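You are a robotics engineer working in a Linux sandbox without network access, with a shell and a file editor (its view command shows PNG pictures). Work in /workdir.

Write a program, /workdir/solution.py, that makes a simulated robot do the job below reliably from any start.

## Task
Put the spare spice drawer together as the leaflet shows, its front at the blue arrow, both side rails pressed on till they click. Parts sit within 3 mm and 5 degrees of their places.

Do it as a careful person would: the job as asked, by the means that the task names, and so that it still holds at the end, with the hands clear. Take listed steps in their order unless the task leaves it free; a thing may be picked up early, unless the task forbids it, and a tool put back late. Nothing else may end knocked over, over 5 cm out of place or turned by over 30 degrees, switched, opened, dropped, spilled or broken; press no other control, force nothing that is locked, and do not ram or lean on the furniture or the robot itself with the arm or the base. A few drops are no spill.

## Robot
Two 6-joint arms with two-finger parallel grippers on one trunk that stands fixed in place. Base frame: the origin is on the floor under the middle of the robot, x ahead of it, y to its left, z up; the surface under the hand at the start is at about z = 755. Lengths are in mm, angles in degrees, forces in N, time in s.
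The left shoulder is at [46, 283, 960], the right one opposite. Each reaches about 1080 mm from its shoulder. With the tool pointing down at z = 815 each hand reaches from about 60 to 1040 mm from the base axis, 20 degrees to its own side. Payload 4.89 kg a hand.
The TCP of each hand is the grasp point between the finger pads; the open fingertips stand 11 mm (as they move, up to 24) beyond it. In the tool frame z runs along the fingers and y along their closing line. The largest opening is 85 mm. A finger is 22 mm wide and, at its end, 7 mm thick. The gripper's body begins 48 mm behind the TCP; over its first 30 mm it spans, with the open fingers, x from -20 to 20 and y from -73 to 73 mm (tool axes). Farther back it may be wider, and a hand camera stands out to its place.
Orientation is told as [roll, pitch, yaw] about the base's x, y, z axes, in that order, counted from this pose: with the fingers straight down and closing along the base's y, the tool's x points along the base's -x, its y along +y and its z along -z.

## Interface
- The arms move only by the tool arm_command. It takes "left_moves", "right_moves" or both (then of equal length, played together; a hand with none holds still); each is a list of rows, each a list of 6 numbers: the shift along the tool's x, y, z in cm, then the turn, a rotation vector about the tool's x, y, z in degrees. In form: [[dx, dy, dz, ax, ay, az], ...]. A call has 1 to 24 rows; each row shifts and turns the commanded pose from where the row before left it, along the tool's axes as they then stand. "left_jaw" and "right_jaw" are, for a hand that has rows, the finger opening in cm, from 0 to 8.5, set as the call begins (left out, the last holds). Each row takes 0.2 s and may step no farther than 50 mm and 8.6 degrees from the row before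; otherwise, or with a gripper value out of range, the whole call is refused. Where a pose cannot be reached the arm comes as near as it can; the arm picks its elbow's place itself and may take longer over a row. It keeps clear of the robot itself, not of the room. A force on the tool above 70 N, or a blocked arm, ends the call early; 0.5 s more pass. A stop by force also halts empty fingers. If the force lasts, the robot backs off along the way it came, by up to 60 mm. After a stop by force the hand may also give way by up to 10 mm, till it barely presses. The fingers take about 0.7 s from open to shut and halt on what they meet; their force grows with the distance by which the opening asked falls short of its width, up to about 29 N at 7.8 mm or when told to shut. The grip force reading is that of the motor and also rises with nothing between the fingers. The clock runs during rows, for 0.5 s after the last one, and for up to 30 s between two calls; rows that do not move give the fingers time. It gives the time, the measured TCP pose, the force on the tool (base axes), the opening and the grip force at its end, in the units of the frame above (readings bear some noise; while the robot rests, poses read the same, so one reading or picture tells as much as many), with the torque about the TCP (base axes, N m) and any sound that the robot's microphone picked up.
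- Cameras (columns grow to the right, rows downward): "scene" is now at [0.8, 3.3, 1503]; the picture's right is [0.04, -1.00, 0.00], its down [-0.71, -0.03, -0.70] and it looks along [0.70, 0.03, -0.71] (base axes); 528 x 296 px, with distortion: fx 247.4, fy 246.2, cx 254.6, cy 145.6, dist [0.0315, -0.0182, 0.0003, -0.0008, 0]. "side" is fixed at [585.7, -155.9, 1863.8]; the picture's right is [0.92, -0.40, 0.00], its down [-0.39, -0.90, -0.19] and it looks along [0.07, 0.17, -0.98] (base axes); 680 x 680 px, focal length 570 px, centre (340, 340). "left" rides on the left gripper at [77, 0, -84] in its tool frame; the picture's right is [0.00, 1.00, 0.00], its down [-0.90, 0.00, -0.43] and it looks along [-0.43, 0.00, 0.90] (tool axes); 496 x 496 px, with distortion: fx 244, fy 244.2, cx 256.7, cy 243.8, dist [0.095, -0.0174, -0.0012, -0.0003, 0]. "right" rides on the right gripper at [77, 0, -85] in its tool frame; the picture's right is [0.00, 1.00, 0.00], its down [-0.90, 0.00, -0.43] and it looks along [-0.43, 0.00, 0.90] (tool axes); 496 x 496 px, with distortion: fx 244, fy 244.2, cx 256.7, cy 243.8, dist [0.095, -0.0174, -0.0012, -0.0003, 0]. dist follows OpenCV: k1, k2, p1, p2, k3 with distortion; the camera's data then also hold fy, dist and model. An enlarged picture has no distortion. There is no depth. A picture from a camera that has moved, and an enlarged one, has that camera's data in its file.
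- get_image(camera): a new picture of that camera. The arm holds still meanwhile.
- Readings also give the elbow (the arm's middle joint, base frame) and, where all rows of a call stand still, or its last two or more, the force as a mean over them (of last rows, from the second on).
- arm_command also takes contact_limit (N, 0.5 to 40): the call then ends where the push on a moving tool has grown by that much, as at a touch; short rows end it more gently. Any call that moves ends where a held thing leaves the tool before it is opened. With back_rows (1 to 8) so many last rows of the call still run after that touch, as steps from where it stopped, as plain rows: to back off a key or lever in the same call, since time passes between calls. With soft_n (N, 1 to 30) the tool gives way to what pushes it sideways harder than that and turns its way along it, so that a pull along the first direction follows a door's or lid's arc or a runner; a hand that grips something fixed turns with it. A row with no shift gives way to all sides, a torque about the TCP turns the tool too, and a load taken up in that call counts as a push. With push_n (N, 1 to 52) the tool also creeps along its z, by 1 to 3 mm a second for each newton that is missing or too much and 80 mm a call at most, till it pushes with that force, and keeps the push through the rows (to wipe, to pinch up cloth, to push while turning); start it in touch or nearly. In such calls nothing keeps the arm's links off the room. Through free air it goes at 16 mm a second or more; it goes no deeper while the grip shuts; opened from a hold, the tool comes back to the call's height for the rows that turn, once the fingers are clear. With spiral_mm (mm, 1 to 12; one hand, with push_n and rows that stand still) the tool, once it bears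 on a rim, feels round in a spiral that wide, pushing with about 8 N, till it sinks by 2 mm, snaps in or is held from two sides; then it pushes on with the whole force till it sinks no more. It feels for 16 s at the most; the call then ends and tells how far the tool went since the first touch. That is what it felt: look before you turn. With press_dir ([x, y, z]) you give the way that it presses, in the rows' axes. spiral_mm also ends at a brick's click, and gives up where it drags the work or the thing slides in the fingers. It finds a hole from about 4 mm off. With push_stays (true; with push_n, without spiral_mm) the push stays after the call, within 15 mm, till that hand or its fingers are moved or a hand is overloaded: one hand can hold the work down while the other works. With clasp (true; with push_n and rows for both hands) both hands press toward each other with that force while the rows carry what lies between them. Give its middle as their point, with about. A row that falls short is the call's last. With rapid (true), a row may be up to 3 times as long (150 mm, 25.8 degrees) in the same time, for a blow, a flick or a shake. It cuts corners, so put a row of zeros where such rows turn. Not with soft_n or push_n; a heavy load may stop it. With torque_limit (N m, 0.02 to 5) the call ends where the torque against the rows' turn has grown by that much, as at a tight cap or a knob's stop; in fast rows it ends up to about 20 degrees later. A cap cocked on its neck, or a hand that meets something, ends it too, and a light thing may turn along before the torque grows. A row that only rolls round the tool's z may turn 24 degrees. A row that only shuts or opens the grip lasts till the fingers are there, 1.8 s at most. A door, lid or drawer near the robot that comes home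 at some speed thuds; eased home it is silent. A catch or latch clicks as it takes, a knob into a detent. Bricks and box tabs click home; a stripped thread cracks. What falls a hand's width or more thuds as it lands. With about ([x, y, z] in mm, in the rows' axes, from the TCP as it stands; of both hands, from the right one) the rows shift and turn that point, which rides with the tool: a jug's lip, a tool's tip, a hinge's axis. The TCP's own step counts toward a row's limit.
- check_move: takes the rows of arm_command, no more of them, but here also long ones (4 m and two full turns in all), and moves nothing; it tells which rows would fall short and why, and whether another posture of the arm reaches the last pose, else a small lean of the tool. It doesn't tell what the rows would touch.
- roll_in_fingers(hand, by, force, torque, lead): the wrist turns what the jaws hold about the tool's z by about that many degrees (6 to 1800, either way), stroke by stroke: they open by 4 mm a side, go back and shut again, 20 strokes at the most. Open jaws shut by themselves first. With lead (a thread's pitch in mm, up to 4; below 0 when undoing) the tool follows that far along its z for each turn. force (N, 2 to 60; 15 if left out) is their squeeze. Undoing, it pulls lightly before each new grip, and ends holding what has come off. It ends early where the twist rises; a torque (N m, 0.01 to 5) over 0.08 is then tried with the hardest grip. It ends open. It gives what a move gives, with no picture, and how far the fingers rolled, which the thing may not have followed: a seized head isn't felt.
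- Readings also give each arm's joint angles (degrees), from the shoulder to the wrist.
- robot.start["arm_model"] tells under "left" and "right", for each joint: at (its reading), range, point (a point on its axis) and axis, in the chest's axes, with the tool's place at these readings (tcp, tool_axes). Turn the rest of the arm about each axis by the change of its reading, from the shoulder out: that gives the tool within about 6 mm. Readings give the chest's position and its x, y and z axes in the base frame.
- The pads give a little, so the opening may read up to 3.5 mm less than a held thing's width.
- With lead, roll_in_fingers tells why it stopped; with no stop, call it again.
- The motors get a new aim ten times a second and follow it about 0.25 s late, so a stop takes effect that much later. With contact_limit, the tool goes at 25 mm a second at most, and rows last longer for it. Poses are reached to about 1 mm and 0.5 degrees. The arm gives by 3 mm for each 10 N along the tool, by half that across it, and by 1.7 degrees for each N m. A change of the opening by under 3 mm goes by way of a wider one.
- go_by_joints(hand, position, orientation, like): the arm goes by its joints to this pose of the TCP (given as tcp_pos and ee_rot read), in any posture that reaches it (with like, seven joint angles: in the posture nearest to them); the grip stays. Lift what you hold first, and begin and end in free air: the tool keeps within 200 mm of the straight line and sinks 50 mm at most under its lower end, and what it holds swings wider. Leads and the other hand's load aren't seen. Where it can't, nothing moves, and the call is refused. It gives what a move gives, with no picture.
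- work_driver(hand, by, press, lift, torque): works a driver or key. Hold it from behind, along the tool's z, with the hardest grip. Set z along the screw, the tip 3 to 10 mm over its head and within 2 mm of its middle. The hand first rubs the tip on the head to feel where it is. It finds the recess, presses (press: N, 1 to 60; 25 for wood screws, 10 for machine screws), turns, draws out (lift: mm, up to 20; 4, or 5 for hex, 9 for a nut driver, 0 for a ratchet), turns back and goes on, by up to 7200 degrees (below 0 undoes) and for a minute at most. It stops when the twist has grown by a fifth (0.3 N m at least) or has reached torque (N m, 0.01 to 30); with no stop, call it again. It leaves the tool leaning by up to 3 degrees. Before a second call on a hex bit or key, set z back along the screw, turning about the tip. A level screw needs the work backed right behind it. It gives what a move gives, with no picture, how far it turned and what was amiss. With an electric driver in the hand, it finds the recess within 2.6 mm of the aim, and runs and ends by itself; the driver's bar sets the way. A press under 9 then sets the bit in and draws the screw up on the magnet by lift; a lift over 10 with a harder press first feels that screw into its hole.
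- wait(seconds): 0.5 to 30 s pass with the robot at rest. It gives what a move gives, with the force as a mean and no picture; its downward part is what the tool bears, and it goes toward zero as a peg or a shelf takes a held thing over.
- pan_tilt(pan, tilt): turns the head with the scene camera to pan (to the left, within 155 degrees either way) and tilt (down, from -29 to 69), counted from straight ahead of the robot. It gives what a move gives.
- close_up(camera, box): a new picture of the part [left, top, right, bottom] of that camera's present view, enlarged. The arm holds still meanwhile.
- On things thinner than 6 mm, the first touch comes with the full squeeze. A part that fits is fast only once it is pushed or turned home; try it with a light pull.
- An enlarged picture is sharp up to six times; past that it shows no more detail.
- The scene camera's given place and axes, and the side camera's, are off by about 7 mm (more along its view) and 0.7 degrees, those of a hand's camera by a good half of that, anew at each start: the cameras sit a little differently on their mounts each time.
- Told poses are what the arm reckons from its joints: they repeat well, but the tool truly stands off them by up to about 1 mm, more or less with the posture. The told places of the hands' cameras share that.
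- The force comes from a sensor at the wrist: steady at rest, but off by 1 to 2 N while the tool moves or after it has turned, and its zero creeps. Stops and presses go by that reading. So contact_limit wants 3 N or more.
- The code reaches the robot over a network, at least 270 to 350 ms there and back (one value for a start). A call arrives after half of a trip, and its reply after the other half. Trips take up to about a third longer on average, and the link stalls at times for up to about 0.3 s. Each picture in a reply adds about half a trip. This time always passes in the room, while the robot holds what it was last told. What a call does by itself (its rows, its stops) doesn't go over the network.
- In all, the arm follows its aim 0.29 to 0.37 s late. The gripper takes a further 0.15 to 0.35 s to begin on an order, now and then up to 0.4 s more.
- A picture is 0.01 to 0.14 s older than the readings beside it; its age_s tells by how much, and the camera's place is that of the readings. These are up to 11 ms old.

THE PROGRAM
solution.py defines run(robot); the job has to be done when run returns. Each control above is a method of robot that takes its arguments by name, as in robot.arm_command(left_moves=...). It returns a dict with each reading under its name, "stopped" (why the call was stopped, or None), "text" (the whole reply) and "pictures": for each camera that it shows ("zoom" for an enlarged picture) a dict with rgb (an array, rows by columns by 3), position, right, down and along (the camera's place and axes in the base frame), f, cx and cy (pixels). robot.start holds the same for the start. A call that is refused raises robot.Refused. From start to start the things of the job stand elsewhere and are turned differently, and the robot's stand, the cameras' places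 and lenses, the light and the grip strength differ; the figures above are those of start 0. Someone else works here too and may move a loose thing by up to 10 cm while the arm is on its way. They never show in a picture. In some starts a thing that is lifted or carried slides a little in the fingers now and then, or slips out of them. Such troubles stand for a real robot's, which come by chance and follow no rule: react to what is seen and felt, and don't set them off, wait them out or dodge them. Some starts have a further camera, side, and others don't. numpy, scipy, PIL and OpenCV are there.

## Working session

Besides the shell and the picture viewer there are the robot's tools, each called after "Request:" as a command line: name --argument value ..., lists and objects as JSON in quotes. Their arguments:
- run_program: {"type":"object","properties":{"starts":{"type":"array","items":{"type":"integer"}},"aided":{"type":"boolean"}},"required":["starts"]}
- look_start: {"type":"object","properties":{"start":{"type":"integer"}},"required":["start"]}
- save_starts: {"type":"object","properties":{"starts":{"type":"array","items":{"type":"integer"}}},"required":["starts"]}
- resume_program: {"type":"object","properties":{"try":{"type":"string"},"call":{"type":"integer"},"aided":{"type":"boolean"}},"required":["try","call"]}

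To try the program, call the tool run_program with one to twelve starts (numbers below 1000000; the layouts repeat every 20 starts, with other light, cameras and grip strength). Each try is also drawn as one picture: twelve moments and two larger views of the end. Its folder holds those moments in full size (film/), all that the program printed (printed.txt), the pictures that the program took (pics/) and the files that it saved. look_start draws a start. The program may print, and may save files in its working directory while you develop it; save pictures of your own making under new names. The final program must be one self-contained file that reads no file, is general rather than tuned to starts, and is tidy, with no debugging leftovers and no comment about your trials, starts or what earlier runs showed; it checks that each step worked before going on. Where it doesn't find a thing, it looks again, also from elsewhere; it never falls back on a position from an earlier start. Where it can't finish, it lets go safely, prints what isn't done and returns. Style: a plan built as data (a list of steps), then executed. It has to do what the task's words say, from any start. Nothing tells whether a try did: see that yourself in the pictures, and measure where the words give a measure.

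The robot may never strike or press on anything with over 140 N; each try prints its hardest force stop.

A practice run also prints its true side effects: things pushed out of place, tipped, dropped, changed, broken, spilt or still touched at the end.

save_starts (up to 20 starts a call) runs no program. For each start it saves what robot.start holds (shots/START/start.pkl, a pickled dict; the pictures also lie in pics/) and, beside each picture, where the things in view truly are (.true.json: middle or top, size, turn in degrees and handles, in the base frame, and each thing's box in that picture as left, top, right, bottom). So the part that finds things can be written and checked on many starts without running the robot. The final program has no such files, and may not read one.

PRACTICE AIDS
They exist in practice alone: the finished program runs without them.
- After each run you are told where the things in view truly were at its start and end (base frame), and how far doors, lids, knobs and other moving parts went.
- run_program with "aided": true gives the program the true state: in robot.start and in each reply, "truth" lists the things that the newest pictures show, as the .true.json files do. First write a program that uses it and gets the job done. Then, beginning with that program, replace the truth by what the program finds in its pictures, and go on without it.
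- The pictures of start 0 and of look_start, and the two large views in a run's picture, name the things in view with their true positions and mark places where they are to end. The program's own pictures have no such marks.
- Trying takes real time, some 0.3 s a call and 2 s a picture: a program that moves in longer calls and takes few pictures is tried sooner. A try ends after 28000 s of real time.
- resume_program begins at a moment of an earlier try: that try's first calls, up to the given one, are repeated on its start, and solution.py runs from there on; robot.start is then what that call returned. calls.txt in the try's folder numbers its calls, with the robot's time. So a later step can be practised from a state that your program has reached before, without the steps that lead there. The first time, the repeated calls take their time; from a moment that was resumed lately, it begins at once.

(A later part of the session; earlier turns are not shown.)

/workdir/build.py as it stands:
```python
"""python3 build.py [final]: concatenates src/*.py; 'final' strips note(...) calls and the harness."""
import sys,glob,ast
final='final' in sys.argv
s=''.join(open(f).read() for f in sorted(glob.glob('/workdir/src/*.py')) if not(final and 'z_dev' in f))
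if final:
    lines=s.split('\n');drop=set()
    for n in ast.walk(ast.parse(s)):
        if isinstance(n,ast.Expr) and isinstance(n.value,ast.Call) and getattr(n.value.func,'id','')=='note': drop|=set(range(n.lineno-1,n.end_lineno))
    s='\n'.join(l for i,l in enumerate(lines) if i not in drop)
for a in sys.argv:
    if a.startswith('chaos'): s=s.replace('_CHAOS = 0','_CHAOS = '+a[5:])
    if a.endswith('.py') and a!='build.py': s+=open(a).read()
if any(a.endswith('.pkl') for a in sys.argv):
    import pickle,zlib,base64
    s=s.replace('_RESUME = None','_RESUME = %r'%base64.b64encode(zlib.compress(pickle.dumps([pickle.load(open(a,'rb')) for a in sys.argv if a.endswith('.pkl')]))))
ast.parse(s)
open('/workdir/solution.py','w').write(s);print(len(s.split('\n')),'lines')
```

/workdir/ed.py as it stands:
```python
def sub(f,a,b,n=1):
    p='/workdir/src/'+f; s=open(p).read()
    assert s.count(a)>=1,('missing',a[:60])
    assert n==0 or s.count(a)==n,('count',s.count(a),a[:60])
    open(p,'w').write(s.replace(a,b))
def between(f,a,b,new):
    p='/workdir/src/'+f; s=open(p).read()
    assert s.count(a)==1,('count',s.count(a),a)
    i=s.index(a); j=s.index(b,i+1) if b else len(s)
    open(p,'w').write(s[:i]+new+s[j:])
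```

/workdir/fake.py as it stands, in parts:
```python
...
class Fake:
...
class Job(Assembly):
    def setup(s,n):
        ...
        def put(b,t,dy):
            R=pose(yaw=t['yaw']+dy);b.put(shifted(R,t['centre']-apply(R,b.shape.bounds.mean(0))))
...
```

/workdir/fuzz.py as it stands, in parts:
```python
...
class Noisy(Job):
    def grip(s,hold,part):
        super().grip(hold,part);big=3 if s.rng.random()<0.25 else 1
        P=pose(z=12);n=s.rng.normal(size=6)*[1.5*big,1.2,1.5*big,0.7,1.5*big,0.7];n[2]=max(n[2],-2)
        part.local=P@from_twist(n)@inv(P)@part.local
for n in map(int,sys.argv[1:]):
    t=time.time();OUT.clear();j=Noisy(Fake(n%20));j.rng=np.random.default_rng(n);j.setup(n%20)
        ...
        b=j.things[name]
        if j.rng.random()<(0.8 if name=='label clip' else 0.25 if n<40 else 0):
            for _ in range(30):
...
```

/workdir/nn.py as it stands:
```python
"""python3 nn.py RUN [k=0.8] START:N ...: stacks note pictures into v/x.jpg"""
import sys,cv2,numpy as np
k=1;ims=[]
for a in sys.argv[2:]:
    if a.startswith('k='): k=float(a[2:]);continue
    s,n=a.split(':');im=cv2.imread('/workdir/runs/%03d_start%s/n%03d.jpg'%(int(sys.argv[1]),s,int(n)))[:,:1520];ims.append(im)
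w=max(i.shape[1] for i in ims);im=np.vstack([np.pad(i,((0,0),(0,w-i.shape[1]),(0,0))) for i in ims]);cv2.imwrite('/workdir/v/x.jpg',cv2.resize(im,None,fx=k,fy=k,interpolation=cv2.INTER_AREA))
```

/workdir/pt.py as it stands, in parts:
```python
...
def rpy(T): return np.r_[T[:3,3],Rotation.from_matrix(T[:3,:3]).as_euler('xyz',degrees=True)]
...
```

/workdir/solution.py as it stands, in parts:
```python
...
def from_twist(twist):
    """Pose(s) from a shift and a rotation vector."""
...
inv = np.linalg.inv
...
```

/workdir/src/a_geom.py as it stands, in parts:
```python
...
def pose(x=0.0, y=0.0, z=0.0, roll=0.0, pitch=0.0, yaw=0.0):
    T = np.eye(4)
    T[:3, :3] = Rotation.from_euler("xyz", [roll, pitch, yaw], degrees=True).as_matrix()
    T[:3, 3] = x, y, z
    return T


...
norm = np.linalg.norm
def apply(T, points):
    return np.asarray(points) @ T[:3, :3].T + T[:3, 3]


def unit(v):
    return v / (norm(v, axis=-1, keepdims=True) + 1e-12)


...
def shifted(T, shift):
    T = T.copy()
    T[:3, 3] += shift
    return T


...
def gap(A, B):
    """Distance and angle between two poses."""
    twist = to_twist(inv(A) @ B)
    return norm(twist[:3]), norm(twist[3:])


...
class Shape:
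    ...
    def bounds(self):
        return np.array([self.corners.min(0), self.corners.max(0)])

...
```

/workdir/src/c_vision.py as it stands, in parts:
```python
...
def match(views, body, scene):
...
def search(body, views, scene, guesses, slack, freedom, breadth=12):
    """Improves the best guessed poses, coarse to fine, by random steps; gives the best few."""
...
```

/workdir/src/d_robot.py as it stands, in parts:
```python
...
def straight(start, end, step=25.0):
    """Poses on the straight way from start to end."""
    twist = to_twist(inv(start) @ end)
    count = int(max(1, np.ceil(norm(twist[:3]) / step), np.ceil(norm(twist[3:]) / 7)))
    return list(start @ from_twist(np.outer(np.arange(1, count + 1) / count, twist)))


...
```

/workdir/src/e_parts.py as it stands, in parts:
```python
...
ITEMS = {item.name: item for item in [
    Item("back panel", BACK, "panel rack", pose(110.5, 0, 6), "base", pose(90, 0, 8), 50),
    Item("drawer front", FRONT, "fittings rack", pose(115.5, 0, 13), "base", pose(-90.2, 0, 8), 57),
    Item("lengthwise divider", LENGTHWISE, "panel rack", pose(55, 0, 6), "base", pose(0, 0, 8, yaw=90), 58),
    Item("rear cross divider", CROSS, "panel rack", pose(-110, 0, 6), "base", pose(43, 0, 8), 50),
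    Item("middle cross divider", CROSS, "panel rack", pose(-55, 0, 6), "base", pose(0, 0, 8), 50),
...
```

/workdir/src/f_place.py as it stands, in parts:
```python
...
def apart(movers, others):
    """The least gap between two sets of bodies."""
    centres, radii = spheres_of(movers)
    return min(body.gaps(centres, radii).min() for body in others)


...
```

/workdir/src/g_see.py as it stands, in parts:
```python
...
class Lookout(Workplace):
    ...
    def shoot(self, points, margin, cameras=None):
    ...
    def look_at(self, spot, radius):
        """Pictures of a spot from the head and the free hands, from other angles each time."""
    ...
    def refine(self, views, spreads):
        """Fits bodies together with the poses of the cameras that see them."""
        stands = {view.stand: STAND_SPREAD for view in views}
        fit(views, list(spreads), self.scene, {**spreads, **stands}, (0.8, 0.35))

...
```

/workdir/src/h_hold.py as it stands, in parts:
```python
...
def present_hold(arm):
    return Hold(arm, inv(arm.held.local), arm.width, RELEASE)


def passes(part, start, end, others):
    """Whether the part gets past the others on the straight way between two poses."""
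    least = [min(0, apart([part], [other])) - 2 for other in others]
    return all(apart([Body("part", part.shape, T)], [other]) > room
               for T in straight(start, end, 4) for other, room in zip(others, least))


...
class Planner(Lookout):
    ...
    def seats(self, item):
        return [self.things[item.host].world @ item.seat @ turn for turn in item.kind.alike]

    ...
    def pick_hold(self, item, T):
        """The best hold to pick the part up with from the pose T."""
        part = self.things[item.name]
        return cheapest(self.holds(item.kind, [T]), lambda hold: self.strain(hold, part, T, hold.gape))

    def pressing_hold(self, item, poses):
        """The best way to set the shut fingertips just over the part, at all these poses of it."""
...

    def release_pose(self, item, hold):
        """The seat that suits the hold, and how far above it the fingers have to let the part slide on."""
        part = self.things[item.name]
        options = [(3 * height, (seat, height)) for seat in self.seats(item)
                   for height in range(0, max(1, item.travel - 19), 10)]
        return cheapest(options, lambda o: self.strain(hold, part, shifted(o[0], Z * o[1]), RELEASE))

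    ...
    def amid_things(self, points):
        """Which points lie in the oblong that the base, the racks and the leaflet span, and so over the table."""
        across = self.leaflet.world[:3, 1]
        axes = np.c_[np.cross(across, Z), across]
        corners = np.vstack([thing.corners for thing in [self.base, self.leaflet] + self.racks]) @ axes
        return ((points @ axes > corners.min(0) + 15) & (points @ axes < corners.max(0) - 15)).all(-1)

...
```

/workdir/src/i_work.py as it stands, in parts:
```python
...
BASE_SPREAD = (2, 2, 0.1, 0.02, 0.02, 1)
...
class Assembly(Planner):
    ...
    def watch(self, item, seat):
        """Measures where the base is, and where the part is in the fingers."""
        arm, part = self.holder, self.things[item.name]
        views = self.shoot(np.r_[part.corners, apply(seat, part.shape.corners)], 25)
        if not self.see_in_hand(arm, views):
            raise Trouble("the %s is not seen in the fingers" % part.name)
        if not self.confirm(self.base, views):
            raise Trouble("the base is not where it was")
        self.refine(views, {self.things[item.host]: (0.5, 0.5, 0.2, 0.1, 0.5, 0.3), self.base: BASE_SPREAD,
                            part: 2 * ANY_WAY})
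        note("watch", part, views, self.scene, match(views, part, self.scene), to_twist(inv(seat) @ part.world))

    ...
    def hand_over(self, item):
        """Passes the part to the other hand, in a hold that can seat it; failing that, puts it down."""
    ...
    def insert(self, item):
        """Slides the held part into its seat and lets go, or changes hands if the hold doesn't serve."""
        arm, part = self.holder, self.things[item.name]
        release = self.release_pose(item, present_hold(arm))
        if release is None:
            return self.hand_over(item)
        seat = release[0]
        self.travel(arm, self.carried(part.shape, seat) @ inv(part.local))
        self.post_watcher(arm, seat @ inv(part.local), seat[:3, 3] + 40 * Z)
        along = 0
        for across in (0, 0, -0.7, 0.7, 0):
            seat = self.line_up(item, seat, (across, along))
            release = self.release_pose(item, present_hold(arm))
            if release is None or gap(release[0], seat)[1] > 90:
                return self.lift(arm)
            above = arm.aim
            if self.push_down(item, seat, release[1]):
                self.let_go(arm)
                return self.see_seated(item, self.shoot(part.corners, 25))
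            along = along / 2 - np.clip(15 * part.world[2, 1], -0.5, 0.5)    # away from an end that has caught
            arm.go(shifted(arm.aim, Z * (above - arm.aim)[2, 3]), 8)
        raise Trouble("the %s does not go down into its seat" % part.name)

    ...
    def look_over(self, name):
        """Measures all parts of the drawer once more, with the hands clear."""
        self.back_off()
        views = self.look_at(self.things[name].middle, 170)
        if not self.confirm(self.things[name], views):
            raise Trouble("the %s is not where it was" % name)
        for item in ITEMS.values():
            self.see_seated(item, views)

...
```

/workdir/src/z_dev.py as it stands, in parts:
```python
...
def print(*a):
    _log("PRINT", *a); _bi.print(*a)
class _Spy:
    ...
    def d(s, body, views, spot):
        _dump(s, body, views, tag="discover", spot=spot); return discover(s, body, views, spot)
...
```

```bash
cd /workdir && cat > e.py <<'EOF'
from ed import *
sub('i_work.py','''        views = self.shoot(np.r_[part.corners, apply(seat, part.shape.corners)], 25)
''','''        views = self.shoot(np.r_[part.corners, apply(seat, part.shape.corners)], 25)
        self.refine(views, {self.base: BASE_SPREAD})
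''')
sub('h_hold.py','''    def release_pose(self, item, hold):
        """The seat that suits the hold, and how far above it the fingers have to let the part slide on."""
''','''    def release_pose(self, item, hold, seats):
        """Which of the seats suits the hold, and how far above it the fingers have to let the part slide on."""
''')
sub('h_hold.py','''        options = [(3 * height, (seat, height)) for seat in self.seats(item)
''','''        options = [(3 * height + gap(part.world, seat)[1] / 30, (seat, height)) for seat in seats
''')
sub('i_work.py','''        release = self.release_pose(item, present_hold(arm))
        if release is None:
            return self.hand_over(item)
''','''        release = self.release_pose(item, present_hold(arm), self.seats(item))
        if release is None:
            return self.hand_over(item)
''')
sub('i_work.py','''            release = self.release_pose(item, present_hold(arm))
            if release is None or gap(release[0], seat)[1] > 90:
''','''            release = self.release_pose(item, present_hold(arm), [seat])
            if release is None:
''')
sub('i_work.py','''        views = self.look_at(self.things[name].middle, 170)
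''','''        views = self.look_at(self.things[name].middle, 170)
        self.refine(views, {self.things[name]: BASE_SPREAD})
''')
EOF
python3 e.py; cat > stats.py <<'EOF'
import sys,re,glob,collections,numpy as np
P=collections.defaultdict(collections.Counter);L=collections.defaultdict(list);W=collections.defaultdict(collections.Counter);S=collections.defaultdict(list)
for f in sorted(sum((glob.glob('/workdir/runs/%03d_start*/log.txt'%int(r)) for r in sys.argv[1:]),[])):
    n=collections.Counter();cur=None;w=0
    for l in open(f):
        m=re.match(r'#\d+ \d+s (watch|settle|seated) ([a-z ]+) \[([^\]]*)\](.*)',l)
        if m and m[1]=='watch': cur=m[2];w+=1
        if m and m[1]=='settle' and 'True' in l: L[m[2].split()[-1]].append((max(float(x) for x in re.findall(r'M\(([\d.]+) ',l)),f[-11:-8]+l.split()[0]))
        if m and m[1]=='seated': w=0;S[m[2].split()[-1]].append(np.linalg.norm([float(x) for x in m[3].split()]))
        if ' pushed ' in l: n[cur]+=1;W[cur.split()[-1]][w]+=1;w=-1
    for k,v in n.items(): P[k.split()[-1]][v]+=1
for k in L: print(k,'pushes',dict(sorted(P[k].items())),'looks',dict(sorted(W[k].items())),'low',sorted(L[k])[:3],'seat %.1f'%max(S[k]+[0]))
EOF
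python3 stats.py 20 24 25 | tr -d "'"
```

```text
rack pushes {} looks {} low [(0.54, 109#20), (0.54, 124#20), (0.55, 129#20)] seat 0.0
panel pushes {1: 24} looks {2: 19, 3: 4, 4: 1} low [(0.61, 139#171), (0.63, 108#15), (0.64, 126#15)] seat 1.0
divider pushes {1: 86, 2: 6, 3: 1} looks {1: 4, 2: 87, 3: 9, 10: 1} low [(0.62, 131#56), (0.63, 127#97), (0.64, 127#69)] seat 1.5
front pushes {1: 24} looks {2: 24} low [(0.55, 139#173), (0.57, 125#47), (0.58, 124#44)] seat 0.8
rail pushes {1: 42, 2: 3, 4: 1} looks {1: 4, 2: 38, 3: 5, 4: 5} low [(0.46, 110#124), (0.5, 110#120), (0.5, 110#126)] seat 2.4
handle pushes {2: 23} looks {0: 23, 2: 22, 5: 1} low [(0.46, 108#197), (0.48, 139#187), (0.53, 139#151)] seat 1.4
clip pushes {1: 22, 3: 1} looks {1: 2, 2: 21, 3: 1, 4: 1} low [(0.6, 129#170), (0.63, 139#189), (0.67, 100#158)] seat 1.5
base pushes {} looks {} low [(0.5, 108#169), (0.5, 126#47), (0.51, 126#124)] seat 0.0
```

```bash
cd /workdir && grep -E "seated" runs/02[05]_start*/log.txt | python3 -c "
import sys,re,numpy as np
r=[]
for l in sys.stdin:
    v=[float(x) for x in re.search(r'\[(.*)\]',l)[1].split()];r.append((np.linalg.norm(v),float(l.split()[-1]),l.strip()[5:]))
for x in sorted(r)[-4:]+sorted(r,key=lambda x:x[1])[-3:]: print(x[2])"; grep -E "^#(197|198) " runs/020_start108/log.txt | cut -c1-200;  grep -E "^#(187|151) " runs/025_start139/log.txt | cut -c1-200; python3 nn.py 025 k=0.6 139:187
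```

```text
025_start126/log.txt:#229 2691s seated middle cross divider [0.06 -1.07 1.05] 0.31
025_start131/log.txt:#194 2101s seated label clip [-0.62 0.63 1.26] 2.34
020_start109/log.txt:#196 1586s seated right side rail [-0.95 -1.25 1.26] 0.55
025_start126/log.txt:#148 1720s seated left side rail [-2.06 -0.41 1.08] 0.66
025_start139/log.txt:#155 1699s seated bar handle [0.51 -0.13 -1.28] 2.00
020_start111/log.txt:#172 1124s seated label clip [0.40 0.89 0.87] 2.28
025_start131/log.txt:#194 2101s seated label clip [-0.62 0.63 1.26] 2.34
#197 1482s settle bar handle [-56.83 0.05 62.94 -0.06 -4.11 -0.07] True M(0.46 0.33) M(0.42 0.31) M(0.45 0.34) M(0.35 0.21)
#198 1482s seated bar handle [0.03 -0.13 -0.98] 1.65
#151 1649s settle bar handle [0.20 0.04 8.24 179.95 6.66 -90.06] True M(0.53 0.46) M(0.52 0.45) M(0.53 0.46) M(0.52 0.45) M(0.49 0.33) M(0.53 0.46) M(0.40 0.21) M(0.42 0.10) M(0.53 0.46) M(0.53 0.46) 
#187 1964s settle bar handle [-56.83 0.77 63.13 -0.03 -3.95 -0.14] True M(0.48 0.34) M(0.40 0.24) M(0.43 0.31) M(0.36 0.18) M(0.46 0.12) M(0.44 0.09) M(0.45 0.05)
```

View /workdir/v/x.jpg

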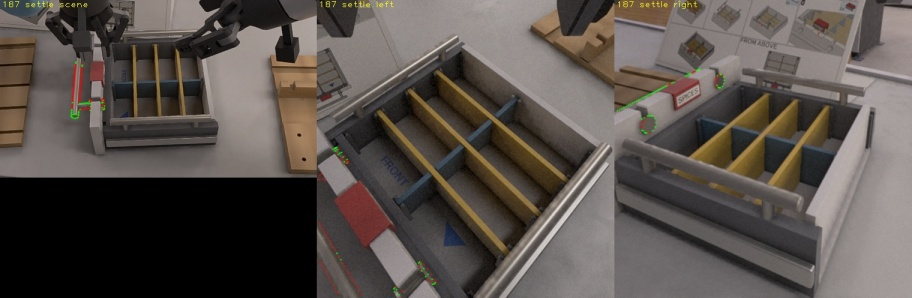

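```bash
cd /workdir && python3 - <<'EOF'
s=open('fuzz.py').read()
s=s.replace("        part.local=P@from_twist(n)@inv(P)@part.local\n","""        part.local=s.true=P@from_twist(n)@inv(P)@part.local
    def see_in_hand(s,arm,views):
        arm.held.local=from_twist(s.rng.normal(size=6)*[.2,.2,.2,.1,.2,.1])@s.true;return True
""").replace("(0.8 if name=='label clip'","(0.3 if name=='label clip'")
open('fuzz.py','w').write(s)
EOF
(timeout 560 python3 fuzz.py $(seq 200 2 258) > /tmp/a.txt 2>&1 & timeout 560 python3 fuzz.py $(seq 201 2 259) > /tmp/b.txt 2>&1; wait); cat /tmp/a.txt /tmp/b.txt | wc -l;  cat /tmp/a.txt /tmp/b.txt | grep -E "FAIL|<<|RELAY|DRAW|NOVIEW|Error" | cut -c1-250; python3 build.py final; python3 lint.py; cp -r src old/src_026; cp solution.py old/final_026.py
```

```text
11
202 OK 98s DOWN[ 530. -180.  764.] | DOWN[ 530. -180.  764.] | <<fit the label clip: the label clip has to be gripped anew>>
203 OK 87s DOWN[770. -20. 764.] | <<fit the label clip: the label clip has to be gripped anew>>
2044 lines
unused local let_go self
unused local withdraw name
```

```bash
cd /workdir && cat /tmp/a.txt /tmp/b.txt | cut -c1-60; uptime; ps aux --sort=-%cpu | head -4 | cut -c1-150; time python3 fuzz.py 207
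```

```text
200 OK 65s 
202 OK 98s DOWN[ 530. -180.  764.] | DOWN[ 530. -180.  764.]
204 OK 33s loose
206 OK 112s DOWN[ 610. -120.  765.]
208 OK 130s 
210 OK 66s 
201 OK 80s 
203 OK 87s DOWN[770. -20. 764.] | <<fit the label clip: the 
205 OK 198s 
207 OK 44s moved label
209 OK 91s loose | moved label
 14:41:26 up 11:25,  0 users,  load average: 1.90, 1.80, 1.88
USER       PID %CPU %MEM    VSZ   RSS TTY      STAT START   TIME COMMAND
agent     9919 50.0  0.1   7112  4200 ?        R    14:41   0:00 ps aux --sort=-%cpu
root      7125  0.6  0.0      0     0 ?        I    09:53   1:57 [kdamond.0]
207 OK 40s moved label
real	0m50.780s
user	0m45.538s
sys	0m0.342s
```

```bash
cd /workdir && python3 fake.py 7 | cut -c1-30; python3 -m cProfile -s cumtime fuzz.py 207 | grep -E "src|_hold|_work|_place|OK" | head -12 | cut -c1-120
```

```text
7 40s c135 r1274 ba:L | dr:R |
207 OK 54s moved label
       22    0.000    0.000   54.355    2.471 i_work.py:327(carry_out)
       20    0.001    0.000   52.855    2.643 i_work.py:252(mount)
       10    0.026    0.003   38.913    3.891 i_work.py:125(fetch)
    10433    0.104    0.000   33.213    0.003 f_place.py:11(apart)
       10    0.054    0.005   31.164    3.116 h_hold.py:103(direct_hold)
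     5361    0.064    0.000   29.152    0.005 f_place.py:48(clearance)
       30    0.005    0.000   28.854    0.962 h_hold.py:10(cheapest)
      916    0.222    0.000   28.756    0.031 h_hold.py:65(strain)
      446    0.018    0.000   27.651    0.062 h_hold.py:108(<lambda>)
    95000    0.298    0.000   25.211    0.000 f_place.py:14(<genexpr>)
       32    0.005    0.000   18.889    0.590 f_place.py:91(travel)
```

Request:
run_program --starts '[133,134,135,137,140,141,142,143,145,146,152,158]'

```text
start 133: the program ran to its end; ended at 844 s after 326 calls; force stops 0; side effects: none; picture: runs/026_start133/film.png
truly, at the start (base frame, mm): drawer base middle [712.0, -13.0, 784.0], turned 21.0 degrees; back panel middle [806.0, 257.0, 790.0], turned -108.0 degrees; drawer front middle [788.0, -320.0, 806.0], turned -91.0 degrees; lengthwise divider middle [756.0, 273.0, 784.0], turned -108.0 degrees; cross divider middle [704.0, 290.0, 784.0], turned -108.0 degrees; cross divider middle [651.0, 307.0, 784.0], turned -108.0 degrees; cross divider middle [599.0, 325.0, 784.0], turned -108.0 degrees; bar handle middle [697.0, -318.0, 793.0], turned -91.0 degrees; label clip middle [904.0, -313.0, 766.0], turned -8.0 degrees; side rail middle [568.0, -315.0, 780.0], turned -1.0 degrees; side rail middle [618.0, -316.0, 780.0], turned -1.0 degrees; fittings rack middle [683.0, -318.0, 778.0], turned -91.0 degrees; panel rack middle [704.0, 290.0, 762.0], turned -108.0 degrees
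truly, at the end (base frame, mm): drawer base middle [712.0, -13.0, 784.0], turned 21.0 degrees; back panel middle [681.0, 69.0, 792.0], turned 21.0 degrees; drawer front middle [748.0, -106.0, 801.0], turned 21.0 degrees; lengthwise divider middle [712.0, -13.0, 786.0], turned -69.0 degrees; cross divider middle [728.0, -54.0, 786.0], turned -159.0 degrees; cross divider middle [713.0, -13.0, 786.0], turned -159.0 degrees; cross divider middle [697.0, 27.0, 786.0], turned -159.0 degrees; bar handle middle [757.0, -131.0, 827.0], turned 21.0 degrees; label clip middle [752.0, -116.0, 836.0], turned 21.0 degrees; side rail middle [615.0, -50.0, 822.0], turned 21.0 degrees; side rail middle [809.0, 24.0, 822.0], turned 21.0 degrees; fittings rack middle [683.0, -318.0, 778.0], turned -91.0 degrees
The drawer is put together.

start 134: the program ran to its end; ended at 408 s after 75 calls; force stops 0; side effects: none; picture: runs/026_start134/film.png
truly, at the start (base frame, mm): drawer base middle [721.0, 21.0, 784.0], turned -107.0 degrees; back panel middle [827.0, 350.0, 790.0], turned -83.0 degrees; drawer front middle [908.0, -267.0, 806.0], turned -92.0 degrees; lengthwise divider middle [775.0, 344.0, 784.0], turned -83.0 degrees; cross divider middle [721.0, 338.0, 784.0], turned -83.0 degrees; cross divider middle [666.0, 332.0, 784.0], turned -83.0 degrees; cross divider middle [611.0, 326.0, 784.0], turned -83.0 degrees; bar handle middle [817.0, -265.0, 793.0], turned -92.0 degrees; label clip middle [573.0, -198.0, 766.0], turned 132.0 degrees; side rail middle [688.0, -261.0, 780.0], turned -2.0 degrees; side rail middle [738.0, -263.0, 780.0], turned -2.0 degrees; panel rack middle [721.0, 338.0, 762.0], turned -83.0 degrees; leaflet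 middle [976.0, 220.0, 888.0], turned -90.0 degrees; fittings rack middle [803.0, -264.0, 778.0], turned -92.0 degrees
truly, at the end (base frame, mm): drawer base middle [721.0, 21.0, 784.0], turned -107.0 degrees; back panel middle [883.0, 151.0, 781.0], turned -87.0 degrees; drawer front middle [908.0, -267.0, 806.0], turned -92.0 degrees; lengthwise divider middle [775.0, 344.0, 784.0], turned -83.0 degrees; cross divider middle [721.0, 338.0, 784.0], turned -83.0 degrees; cross divider middle [666.0, 332.0, 784.0], turned -83.0 degrees; cross divider middle [611.0, 326.0, 784.0], turned -83.0 degrees; bar handle middle [817.0, -265.0, 793.0], turned -92.0 degrees; label clip middle [573.0, -198.0, 766.0], turned 132.0 degrees; side rail middle [688.0, -261.0, 780.0], turned -2.0 degrees; side rail middle [738.0, -263.0, 780.0], turned -2.0 degrees; panel rack middle [721.0, 338.0, 762.0], turned -83.0 degrees
While trying to fit the back panel: the part has left the left hand
While trying to fit the back panel: no hand can get at the back panel
While trying to fit the back panel: no hand can get at the back panel
While trying to fit the back panel: no hand can get at the back panel
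While trying to fit the back panel: no hand can get at the back panel
Not done: fit the back panel; fit the drawer front; fit the lengthwise divider; fit the rear cross divider; fit the middle cross divider; fit the front cross divider; fit the left side rail; fit the right side rail; fit the bar handle; fit the label clip; look the drawer over

start 135: the program ran to its end; ended at 882 s after 324 calls; force stops 0; side effects: none; picture: runs/026_start135/film.png
truly, at the start (base frame, mm): drawer base middle [697.0, 7.0, 784.0], turned -96.0 degrees; back panel middle [764.0, 269.0, 790.0], turned -88.0 degrees; drawer front middle [872.0, -310.0, 806.0], turned -99.0 degrees; lengthwise divider middle [711.0, 268.0, 784.0], turned -88.0 degrees; cross divider middle [656.0, 266.0, 784.0], turned -88.0 degrees; cross divider middle [601.0, 265.0, 784.0], turned -88.0 degrees; cross divider middle [546.0, 263.0, 784.0], turned -88.0 degrees; bar handle middle [782.0, -296.0, 793.0], turned -99.0 degrees; label clip middle [559.0, -158.0, 766.0], turned 170.0 degrees; side rail middle [654.0, -276.0, 780.0], turned -9.0 degrees; side rail middle [704.0, -284.0, 780.0], turned -9.0 degrees; panel rack middle [656.0, 266.0, 762.0], turned -88.0 degrees; leaflet middle [926.0, 230.0, 888.0], turned -89.0 degrees; fittings rack middle [768.0, -294.0, 778.0], turned -99.0 degrees
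truly, at the end (base frame, mm): drawer base middle [697.0, 7.0, 784.0], turned -96.0 degrees; back panel middle [784.0, -2.0, 792.0], turned -96.0 degrees; drawer front middle [598.0, 18.0, 801.0], turned -96.0 degrees; lengthwise divider middle [697.0, 7.0, 786.0], turned -6.0 degrees; cross divider middle [654.0, 12.0, 786.0], turned -96.0 degrees; cross divider middle [696.0, 7.0, 786.0], turned -96.0 degrees; cross divider middle [739.0, 2.0, 786.0], turned -96.0 degrees; bar handle middle [572.0, 21.0, 827.0], turned -96.0 degrees; label clip middle [588.0, 19.0, 836.0], turned -96.0 degrees; side rail middle [708.0, 111.0, 822.0], turned -96.0 degrees; side rail middle [686.0, -96.0, 822.0], turned 84.0 degrees; panel rack middle [656.0, 266.0, 762.0], turned -88.0 degrees
The drawer is put together.

start 137: the program ran to its end; ended at 972 s after 351 calls; force stops 0; side effects: none; picture: runs/026_start137/film.png
truly, at the start (base frame, mm): drawer base middle [676.0, -8.0, 784.0], turned 85.0 degrees; back panel middle [756.0, 249.0, 790.0], turned -90.0 degrees; drawer front middle [850.0, -319.0, 806.0], turned -74.0 degrees; lengthwise divider middle [704.0, 248.0, 784.0], turned -90.0 degrees; cross divider middle [649.0, 248.0, 784.0], turned -90.0 degrees; cross divider middle [594.0, 247.0, 784.0], turned -90.0 degrees; cross divider middle [539.0, 247.0, 784.0], turned -90.0 degrees; bar handle middle [763.0, -344.0, 793.0], turned -74.0 degrees; label clip middle [653.0, -183.0, 766.0], turned 38.0 degrees; side rail middle [639.0, -381.0, 780.0], turned 16.0 degrees; side rail middle [687.0, -367.0, 780.0], turned 16.0 degrees; fittings rack middle [750.0, -348.0, 778.0], turned -74.0 degrees; panel rack middle [649.0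, 248.0, 762.0], turned -90.0 degrees
truly, at the end (base frame, mm): drawer base middle [676.0, -8.0, 784.0], turned 85.0 degrees; back panel middle [588.0, -1.0, 792.0], turned 85.0 degrees; drawer front middle [774.0, -17.0, 801.0], turned 85.0 degrees; lengthwise divider middle [675.0, -8.0, 786.0], turned -5.0 degrees; cross divider middle [718.0, -12.0, 786.0], turned -95.0 degrees; cross divider middle [676.0, -8.0, 786.0], turned -95.0 degrees; cross divider middle [632.0, -4.0, 786.0], turned -95.0 degrees; bar handle middle [801.0, -19.0, 827.0], turned 85.0 degrees; label clip middle [785.0, -18.0, 836.0], turned 85.0 degrees; side rail middle [666.0, -111.0, 822.0], turned 85.0 degrees; side rail middle [685.0, 96.0, 822.0], turned 85.0 degrees; fittings rack middle [750.0, -348.0, 778.0], turned -74.0 degrees
While trying to fit the left side rail: the part has left the right hand
The drawer is put together.

start 140: the program ran to its end; ended at 861 s after 340 calls; force stops 0; side effects: none; picture: runs/026_start140/film.png
truly, at the start (base frame, mm): drawer base middle [709.0, 33.0, 784.0], turned -99.0 degrees; back panel middle [805.0, 331.0, 790.0], turned -93.0 degrees; drawer front middle [789.0, -348.0, 806.0], turned -99.0 degrees; lengthwise divider middle [753.0, 334.0, 784.0], turned -93.0 degrees; cross divider middle [698.0, 337.0, 784.0], turned -93.0 degrees; cross divider middle [643.0, 340.0, 784.0], turned -93.0 degrees; cross divider middle [588.0, 344.0, 784.0], turned -93.0 degrees; bar handle middle [699.0, -334.0, 793.0], turned -99.0 degrees; label clip middle [961.0, -261.0, 766.0], turned -55.0 degrees; side rail middle [572.0, -314.0, 780.0], turned -9.0 degrees; side rail middle [621.0, -322.0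, 780.0], turned -9.0 degrees; fittings rack middle [685.0, -332.0, 778.0], turned -99.0 degrees; panel rack middle [698.0, 337.0, 762.0], turned -93.0 degrees; leaflet middle [970.0, 224.0, 888.0], turned -91.0 degrees
truly, at the end (base frame, mm): drawer base middle [709.0, 33.0, 784.0], turned -99.0 degrees; back panel middle [796.0, 19.0, 792.0], turned -99.0 degrees; drawer front middle [611.0, 48.0, 801.0], turned -99.0 degrees; lengthwise divider middle [709.0, 33.0, 786.0], turned -9.0 degrees; cross divider middle [667.0, 40.0, 786.0], turned -99.0 degrees; cross divider middle [709.0, 33.0, 786.0], turned -99.0 degrees; cross divider middle [751.0, 26.0, 786.0], turned -99.0 degrees; bar handle middle [585.0, 53.0, 827.0], turned -99.0 degrees; label clip middle [601.0, 50.0, 836.0], turned 81.0 degrees; side rail middle [725.0, 136.0, 822.0], turned -99.0 degrees; side rail middle [693.0, -70.0, 822.0], turned -99.0 degrees; fittings rack middle [686.0, -332.0, 778.0], turned -99.0 degrees; panel rack middle [698.0, 337.0, 762.0], turned -93.0 degrees
The drawer is put together.

start 141: the program ran to its end; ended at 913 s after 358 calls; force stops 0; side effects: none; picture: runs/026_start141/film.png
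truly, at the start (base frame, mm): drawer base middle [683.0, -29.0, 784.0], turned -94.0 degrees; back panel middle [754.0, 205.0, 790.0], turned -112.0 degrees; drawer front middle [802.0, -419.0, 806.0], turned -102.0 degrees; lengthwise divider middle [706.0, 225.0, 784.0], turned -112.0 degrees; cross divider middle [655.0, 246.0, 784.0], turned -112.0 degrees; cross divider middle [604.0, 267.0, 784.0], turned -112.0 degrees; cross divider middle [553.0, 288.0, 784.0], turned -112.0 degrees; bar handle middle [713.0, -400.0, 793.0], turned -102.0 degrees; label clip middle [624.0, -191.0, 766.0], turned 167.0 degrees; side rail middle [586.0, -373.0, 780.0], turned -12.0 degrees; side rail middle [635.0, -384.0, 780.0], turned -12.0 degrees; fittings rack middle [699.0, -397.0, 778.0], turned -102.0 degrees; panel rack middle [655.0, 246.0, 762.0], turned -112.0 degrees; leaflet middle [926.0, 170.0, 888.0], turned -90.0 degrees
truly, at the end (base frame, mm): drawer base middle [682.0, -29.0, 784.0], turned -94.0 degrees; back panel middle [770.0, -35.0, 792.0], turned -94.0 degrees; drawer front middle [583.0, -23.0, 801.0], turned -94.0 degrees; lengthwise divider middle [682.0, -29.0, 786.0], turned 176.0 degrees; cross divider middle [639.0, -27.0, 786.0], turned -94.0 degrees; cross divider middle [682.0, -29.0, 786.0], turned -94.0 degrees; cross divider middle [725.0, -32.0, 786.0], turned 86.0 degrees; bar handle middle [557.0, -21.0, 827.0], turned -94.0 degrees; label clip middle [573.0, -22.0, 836.0], turned -94.0 degrees; side rail middle [689.0, 74.0, 822.0], turned -94.0 degrees; side rail middle [675.0, -133.0, 822.0], turned -94.0 degrees; fittings rack middle [699.0, -397.0, 778.0], turned -102.0 degrees
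While trying to fit the rear cross divider: the part has left the left hand
The drawer is put together.

start 142: the program ran to its end; ended at 875 s after 335 calls; force stops 0; side effects: none; picture: runs/026_start142/film.png
truly, at the start (base frame, mm): drawer base middle [701.0, 0.0, 784.0], turned -86.0 degrees; back panel middle [754.0, 287.0, 790.0], turned -97.0 degrees; drawer front middle [872.0, -294.0, 806.0], turned -73.0 degrees; lengthwise divider middle [702.0, 293.0, 784.0], turned -97.0 degrees; cross divider middle [648.0, 300.0, 784.0], turned -97.0 degrees; cross divider middle [593.0, 307.0, 784.0], turned -97.0 degrees; cross divider middle [539.0, 314.0, 784.0], turned -97.0 degrees; bar handle middle [785.0, -320.0, 793.0], turned -73.0 degrees; label clip middle [548.0, 117.0, 766.0], turned 112.0 degrees; side rail middle [661.0, -357.0, 780.0], turned 17.0 degrees; side rail middle [709.0, -343.0, 780.0], turned 17.0 degrees; fittings rack middle [771.0, -324.0, 778.0], turned -73.0 degrees; panel rack middle [648.0, 300.0, 762.0], turned -97.0 degrees; leaflet middle [926.0, 198.0, 888.0], turned -91.0 degrees
truly, at the end (base frame, mm): drawer base middle [701.0, 0.0, 784.0], turned -86.0 degrees; back panel middle [789.0, 5.0, 792.0], turned -86.0 degrees; drawer front middle [602.0, -6.0, 801.0], turned -86.0 degrees; lengthwise divider middle [701.0, 0.0, 786.0], turned 4.0 degrees; cross divider middle [658.0, -3.0, 786.0], turned -86.0 degrees; cross divider middle [701.0, -1.0, 786.0], turned -86.0 degrees; cross divider middle [744.0, 2.0, 786.0], turned -86.0 degrees; bar handle middle [576.0, -8.0, 827.0], turned -86.0 degrees; label clip middle [592.0, -7.0, 836.0], turned 93.0 degrees; side rail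 middle [695.0, 104.0, 822.0], turned 94.0 degrees; side rail middle [708.0, -104.0, 822.0], turned 94.0 degrees; panel rack middle [648.0, 300.0, 762.0], turned -97.0 degrees
The drawer is put together.

start 143: the program ran to its end; ended at 797 s after 321 calls; force stops 0; side effects: none; picture: runs/026_start143/film.png
truly, at the start (base frame, mm): drawer base middle [571.0, 22.0, 784.0], turned -83.0 degrees; back panel middle [659.0, 364.0, 790.0], turned -96.0 degrees; drawer front middle [767.0, -227.0, 806.0], turned -68.0 degrees; lengthwise divider middle [607.0, 369.0, 784.0], turned -96.0 degrees; cross divider middle [552.0, 375.0, 784.0], turned -96.0 degrees; cross divider middle [497.0, 380.0, 784.0], turned -96.0 degrees; cross divider middle [443.0, 386.0, 784.0], turned -96.0 degrees; bar handle middle [683.0, -261.0, 793.0], turned -68.0 degrees; label clip middle [777.0, -25.0, 766.0], turned -173.0 degrees; side rail middle [563.0, -309.0, 780.0], turned 22.0 degrees; side rail middle [609.0, -290.0, 780.0], turned 22.0 degrees; fittings rack middle [670.0, -266.0, 778.0], turned -68.0 degrees; panel rack middle [552.0, 375.0, 762.0], turned -96.0 degrees; leaflet middle [819.0, 273.0, 888.0], turned -89.0 degrees
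truly, at the end (base frame, mm): drawer base middle [571.0, 22.0, 784.0], turned -83.0 degrees; back panel middle [658.0, 33.0, 792.0], turned -83.0 degrees; drawer front middle [472.0, 10.0, 801.0], turned -83.0 degrees; lengthwise divider middle [571.0, 22.0, 786.0], turned -173.0 degrees; cross divider middle [528.0, 17.0, 786.0], turned -83.0 degrees; cross divider middle [571.0, 23.0, 786.0], turned -83.0 degrees; cross divider middle [613.0, 28.0, 786.0], turned -83.0 degrees; bar handle middle [446.0, 7.0, 827.0], turned -83.0 degrees; label clip middle [462.0, 9.0, 836.0], turned -83.0 degrees; side rail middle [558.0, 125.0, 822.0], turned 97.0 degrees; side rail middle [584.0, -81.0, 822.0], turned 97.0 degrees; panel rack middle [552.0, 375.0, 762.0], turned -96.0 degrees; fittings rack middle [670.0, -266.0, 778.0], turned -68.0 degrees
The drawer is put together.

start 145: the program ran to its end; ended at 1175 s after 376 calls; force stops 0; side effects: none; picture: runs/026_start145/film.png
truly, at the start (base frame, mm): drawer base middle [712.0, 112.0, 784.0], turned -164.0 degrees; back panel middle [845.0, 380.0, 790.0], turned -113.0 degrees; drawer front middle [888.0, -171.0, 806.0], turned -64.0 degrees; lengthwise divider middle [797.0, 401.0, 784.0], turned -113.0 degrees; cross divider middle [746.0, 422.0, 784.0], turned -113.0 degrees; cross divider middle [696.0, 444.0, 784.0], turned -113.0 degrees; cross divider middle [646.0, 466.0, 784.0], turned -113.0 degrees; bar handle middle [806.0, -211.0, 793.0], turned -64.0 degrees; label clip middle [898.0, 54.0, 766.0], turned -113.0 degrees; side rail middle [690.0, -268.0, 780.0], turned 26.0 degrees; side rail middle [735.0, -246.0, 780.0], turned 26.0 degrees; panel rack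 middle [746.0, 422.0, 762.0], turned -113.0 degrees; fittings rack middle [794.0, -217.0, 778.0], turned -64.0 degrees
truly, at the end (base frame, mm): drawer base middle [712.0, 112.0, 784.0], turned -164.0 degrees; back panel middle [736.0, 28.0, 792.0], turned -164.0 degrees; drawer front middle [685.0, 207.0, 801.0], turned -164.0 degrees; lengthwise divider middle [712.0, 112.0, 786.0], turned -74.0 degrees; cross divider middle [700.0, 153.0, 786.0], turned -164.0 degrees; cross divider middle [712.0, 112.0, 786.0], turned -164.0 degrees; cross divider middle [724.0, 70.0, 786.0], turned -164.0 degrees; bar handle middle [677.0, 233.0, 827.0], turned -164.0 degrees; label clip middle [682.0, 218.0, 836.0], turned -164.0 degrees; side rail middle [812.0, 140.0, 822.0], turned -164.0 degrees; side rail middle [612.0, 84.0, 822.0], turned 16.0 degrees; panel rack middle [746.0, 422.0, 762.0], turned -113.0 degrees
While trying to fit the left side rail: the part has left the right hand
While trying to fit the left side rail: the right arm fell short
The drawer is put together.

start 146: the program ran to its end; ended at 880 s after 348 calls; force stops 0; side effects: none; picture: runs/026_start146/film.png
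truly, at the start (base frame, mm): drawer base middle [794.0, 45.0, 784.0], turned -87.0 degrees; back panel middle [836.0, 385.0, 790.0], turned -93.0 degrees; drawer front middle [881.0, -358.0, 806.0], turned -118.0 degrees; lengthwise divider middle [784.0, 387.0, 784.0], turned -93.0 degrees; cross divider middle [729.0, 390.0, 784.0], turned -93.0 degrees; cross divider middle [674.0, 392.0, 784.0], turned -93.0 degrees; cross divider middle [619.0, 395.0, 784.0], turned -93.0 degrees; bar handle middle [800.0, -316.0, 793.0], turned -118.0 degrees; label clip middle [648.0, 82.0, 766.0], turned 115.0 degrees; side rail middle [686.0, -256.0, 780.0], turned -28.0 degrees; side rail middle [730.0, -279.0, 780.0], turned -28.0 degrees; panel rack middle [729.0, 390.0, 762.0], turned -93.0 degrees; fittings rack middle [788.0, -309.0, 778.0], turned -118.0 degrees; leaflet middle [1025.0, 303.0, 888.0], turned -91.0 degrees
truly, at the end (base frame, mm): drawer base middle [793.0, 45.0, 784.0], turned -87.0 degrees; back panel middle [880.0, 50.0, 792.0], turned -87.0 degrees; drawer front middle [694.0, 40.0, 801.0], turned -87.0 degrees; lengthwise divider middle [793.0, 45.0, 786.0], turned 3.0 degrees; cross divider middle [750.0, 42.0, 786.0], turned -87.0 degrees; cross divider middle [793.0, 45.0, 786.0], turned -87.0 degrees; cross divider middle [836.0, 47.0, 786.0], turned -87.0 degrees; bar handle middle [668.0, 39.0, 827.0], turned -87.0 degrees; label clip middle [684.0, 39.0, 836.0], turned 92.0 degrees; side rail middle [788.0, 149.0, 822.0], turned -87.0 degrees; side rail middle [799.0, -59.0, 822.0], turned -87.0 degrees; panel rack middle [729.0, 390.0, 762.0], turned -93.0 degrees
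The drawer is put together.

start 152: the program ran to its end; ended at 882 s after 341 calls; force stops 0; side effects: none; picture: runs/026_start152/film.png
truly, at the start (base frame, mm): drawer base middle [724.0, 22.0, 784.0], turned -85.0 degrees; back panel middle [797.0, 309.0, 790.0], turned -116.0 degrees; drawer front middle [882.0, -284.0, 806.0], turned -85.0 degrees; lengthwise divider middle [750.0, 332.0, 784.0], turned -116.0 degrees; cross divider middle [700.0, 356.0, 784.0], turned -116.0 degrees; cross divider middle [651.0, 380.0, 784.0], turned -116.0 degrees; cross divider middle [601.0, 404.0, 784.0], turned -116.0 degrees; bar handle middle [792.0, -291.0, 793.0], turned -85.0 degrees; label clip middle [570.0, -33.0, 766.0], turned -147.0 degrees; side rail middle [663.0, -303.0, 780.0], turned 5.0 degrees; side rail middle [713.0, -298.0, 780.0], turned 5.0 degrees; panel rack middle [700.0, 356.0, 762.0], turned -116.0 degrees; leaflet middle [976.0, 270.0, 888.0], turned -90.0 degrees; fittings rack middle [778.0, -293.0, 778.0], turned -85.0 degrees
truly, at the end (base frame, mm): drawer base middle [724.0, 22.0, 784.0], turned -85.0 degrees; back panel middle [812.0, 28.0, 792.0], turned -85.0 degrees; drawer front middle [625.0, 14.0, 801.0], turned -85.0 degrees; lengthwise divider middle [724.0, 21.0, 786.0], turned -176.0 degrees; cross divider middle [682.0, 18.0, 786.0], turned -85.0 degrees; cross divider middle [724.0, 22.0, 786.0], turned -86.0 degrees; cross divider middle [767.0, 25.0, 786.0], turned -85.0 degrees; bar handle middle [599.0, 11.0, 827.0], turned -85.0 degrees; label clip middle [615.0, 13.0, 836.0], turned -86.0 degrees; side rail middle [716.0, 125.0, 822.0], turned 95.0 degrees; side rail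 middle [733.0, -82.0, 822.0], turned 95.0 degrees; panel rack middle [700.0, 356.0, 762.0], turned -116.0 degrees
The drawer is put together.

start 158: the program ran to its end; ended at 892 s after 333 calls; force stops 0; side effects: none; picture: runs/026_start158/film.png
truly, at the start (base frame, mm): drawer base middle [724.0, -52.0, 784.0], turned -93.0 degrees; back panel middle [817.0, 201.0, 790.0], turned -89.0 degrees; drawer front middle [808.0, -389.0, 806.0], turned -101.0 degrees; lengthwise divider middle [765.0, 200.0, 784.0], turned -89.0 degrees; cross divider middle [710.0, 198.0, 784.0], turned -89.0 degrees; cross divider middle [655.0, 197.0, 784.0], turned -89.0 degrees; cross divider middle [600.0, 195.0, 784.0], turned -89.0 degrees; bar handle middle [718.0, -372.0, 793.0], turned -101.0 degrees; label clip middle [575.0, -149.0, 766.0], turned -128.0 degrees; side rail middle [592.0, -348.0, 780.0], turned -11.0 degrees; side rail middle [641.0, -358.0, 780.0], turned -11.0 degrees; panel rack middle [710.0, 198.0, 762.0], turned -89.0 degrees; fittings rack middle [705.0, -370.0, 778.0], turned -101.0 degrees; leaflet middle [971.0, 208.0, 888.0], turned -90.0 degrees
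truly, at the end (base frame, mm): drawer base middle [724.0, -52.0, 784.0], turned -94.0 degrees; back panel middle [811.0, -58.0, 792.0], turned -94.0 degrees; drawer front middle [625.0, -46.0, 801.0], turned -94.0 degrees; lengthwise divider middle [724.0, -53.0, 786.0], turned -3.0 degrees; cross divider middle [681.0, -50.0, 786.0], turned -93.0 degrees; cross divider middle [724.0, -52.0, 786.0], turned -94.0 degrees; cross divider middle [766.0, -55.0, 786.0], turned -93.0 degrees; bar handle middle [598.0, -45.0, 827.0], turned -94.0 degrees; label clip middle [614.0, -45.0, 836.0], turned -94.0 degrees; side rail middle [730.0, 51.0, 822.0], turned -94.0 degrees; side rail middle [717.0, -156.0, 822.0], turned -93.0 degrees; fittings rack middle [704.0, -370.0, 778.0], turned -101.0 degrees
The drawer is put together.
```

```bash
cd /workdir; ls runs/026_start134/film runs/026_start134/pics | tail -22 | grep png | tr '\n' ' '; python3 - <<'EOF'
import glob,cv2,numpy as np,os
p=sorted(glob.glob('/workdir/runs/026_start134/pics/*_zoom.png'),key=lambda p:int(os.path.basename(p).split('_')[0]))[-3:]
ims=[cv2.imread(x) for x in p];ims=[np.pad(i if i.shape[0]<400 else i[::-1,::-1],((0,496-i.shape[0]),(0,0),(0,0))) for i in ims]
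cv2.imwrite('/workdir/v/x.jpg',cv2.resize(np.hstack(ims),None,fx=.7,fy=.7,interpolation=cv2.INTER_AREA))
EOF
```

```text
070_zoom.png 072_zoom.png 075_zoom.png 079_zoom.png 080_zoom.png 082_zoom.png 085_zoom.png 089_zoom.png 090_zoom.png 092_zoom.png 094_zoom.png 
```

View /workdir/v/x.jpg

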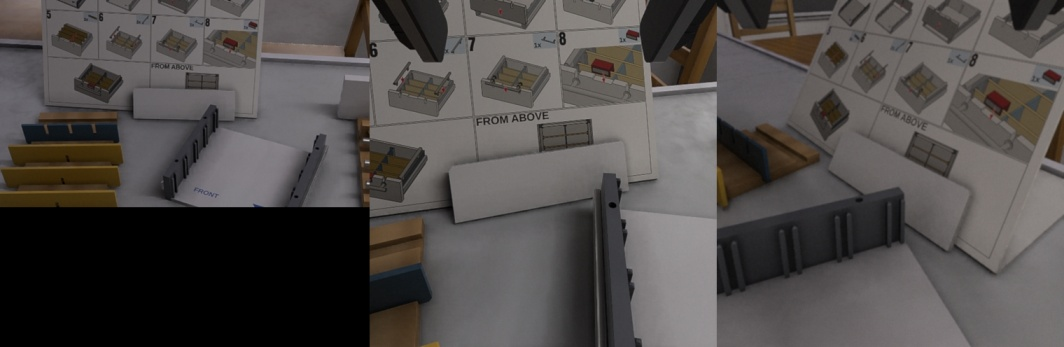

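```bash
cd /workdir && cat > t10.py <<'EOF'
from fake import *
from pt import rpy
for yaw,flip in ((3,0),(3,180)):
    j=Job(Fake(14));j.setup(14);item=ITEMS['back panel'];part=j.things[item.name]
    R=pose(pitch=32,yaw=yaw)@pose(yaw=180)@pose(roll=flip);part.put(shifted(R,np.array([883,151,781])-apply(R,part.shape.bounds.mean(0))))
    others=[t for t in j.scene if t is not part];start=part.world
    print(rpy(j.leaflet.world),apart([part],[j.leaflet]),apart([part],[j.table]),'press here',j.pressing_hold(item,[start]) is not None)
    for length,a in itertools.product((40,70,110,160),range(0,360,30)):
        shift=apply(pose(yaw=a),unit(start[:3,1]*[1,1,0])*length);end=shifted(start,shift)
        if j.amid_things(part.middle+shift) and passes(part,start,end,others): print(shift,'pick',j.pick_hold(item,end) is not None,'press',j.pressing_hold(item,[start]+straight(start,end)) is not None)
    break
EOF
python3 t10.py; grep -n -B12 -A3 "" runs/026_start145/printed.txt | head -5; sed -n '/^def back_shape/,/^def /p' src/b_models.py | head -5
```

```text
[866. 215. 760.   0.  30.   0.] -4.973336610341619 -2.0378700060522306 press here True
[  2. -40.   0.] pick False press True
[ 22. -34.   0.] pick False press False
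[ 36. -18.   0.] pick False press False
[40.  2.  0.] pick False press False
[34. 22.  0.] pick False press False
[18. 36.  0.] pick False press False
[  4. -70.   0.] pick False press True
[ 38. -59.   0.] pick False press False
[ 62. -32.   0.] pick False press False
[70.  4.  0.] pick False press False
[59. 38.  0.] pick False press False
[32. 62.  0.] pick False press False
[   6. -110.    0.] pick False press True
[ 60. -92.   0.] pick False press False
[ 98. -50.   0.] pick False press False
[110.   6.   0.] pick False press False
[92. 60.  0.] pick False press False
[50. 98.  0.] pick False press False
[   8. -160.    0.] pick False press True
[  87. -134.    0.] pick False press False
[ 73. 143.   0.] pick False press False
1:While trying to fit the left side rail: the part has left the right hand
2:While trying to fit the left side rail: the right arm fell short
3:The drawer is put together.
def back_shape():
    ribs = [Box((-9, -4), (3 * s, 7 * s), (0, 46), "white") for s in SIDES]
    return Shape([Box(even(4), even(97.5), (0, 58), "white")] + ribs)
```

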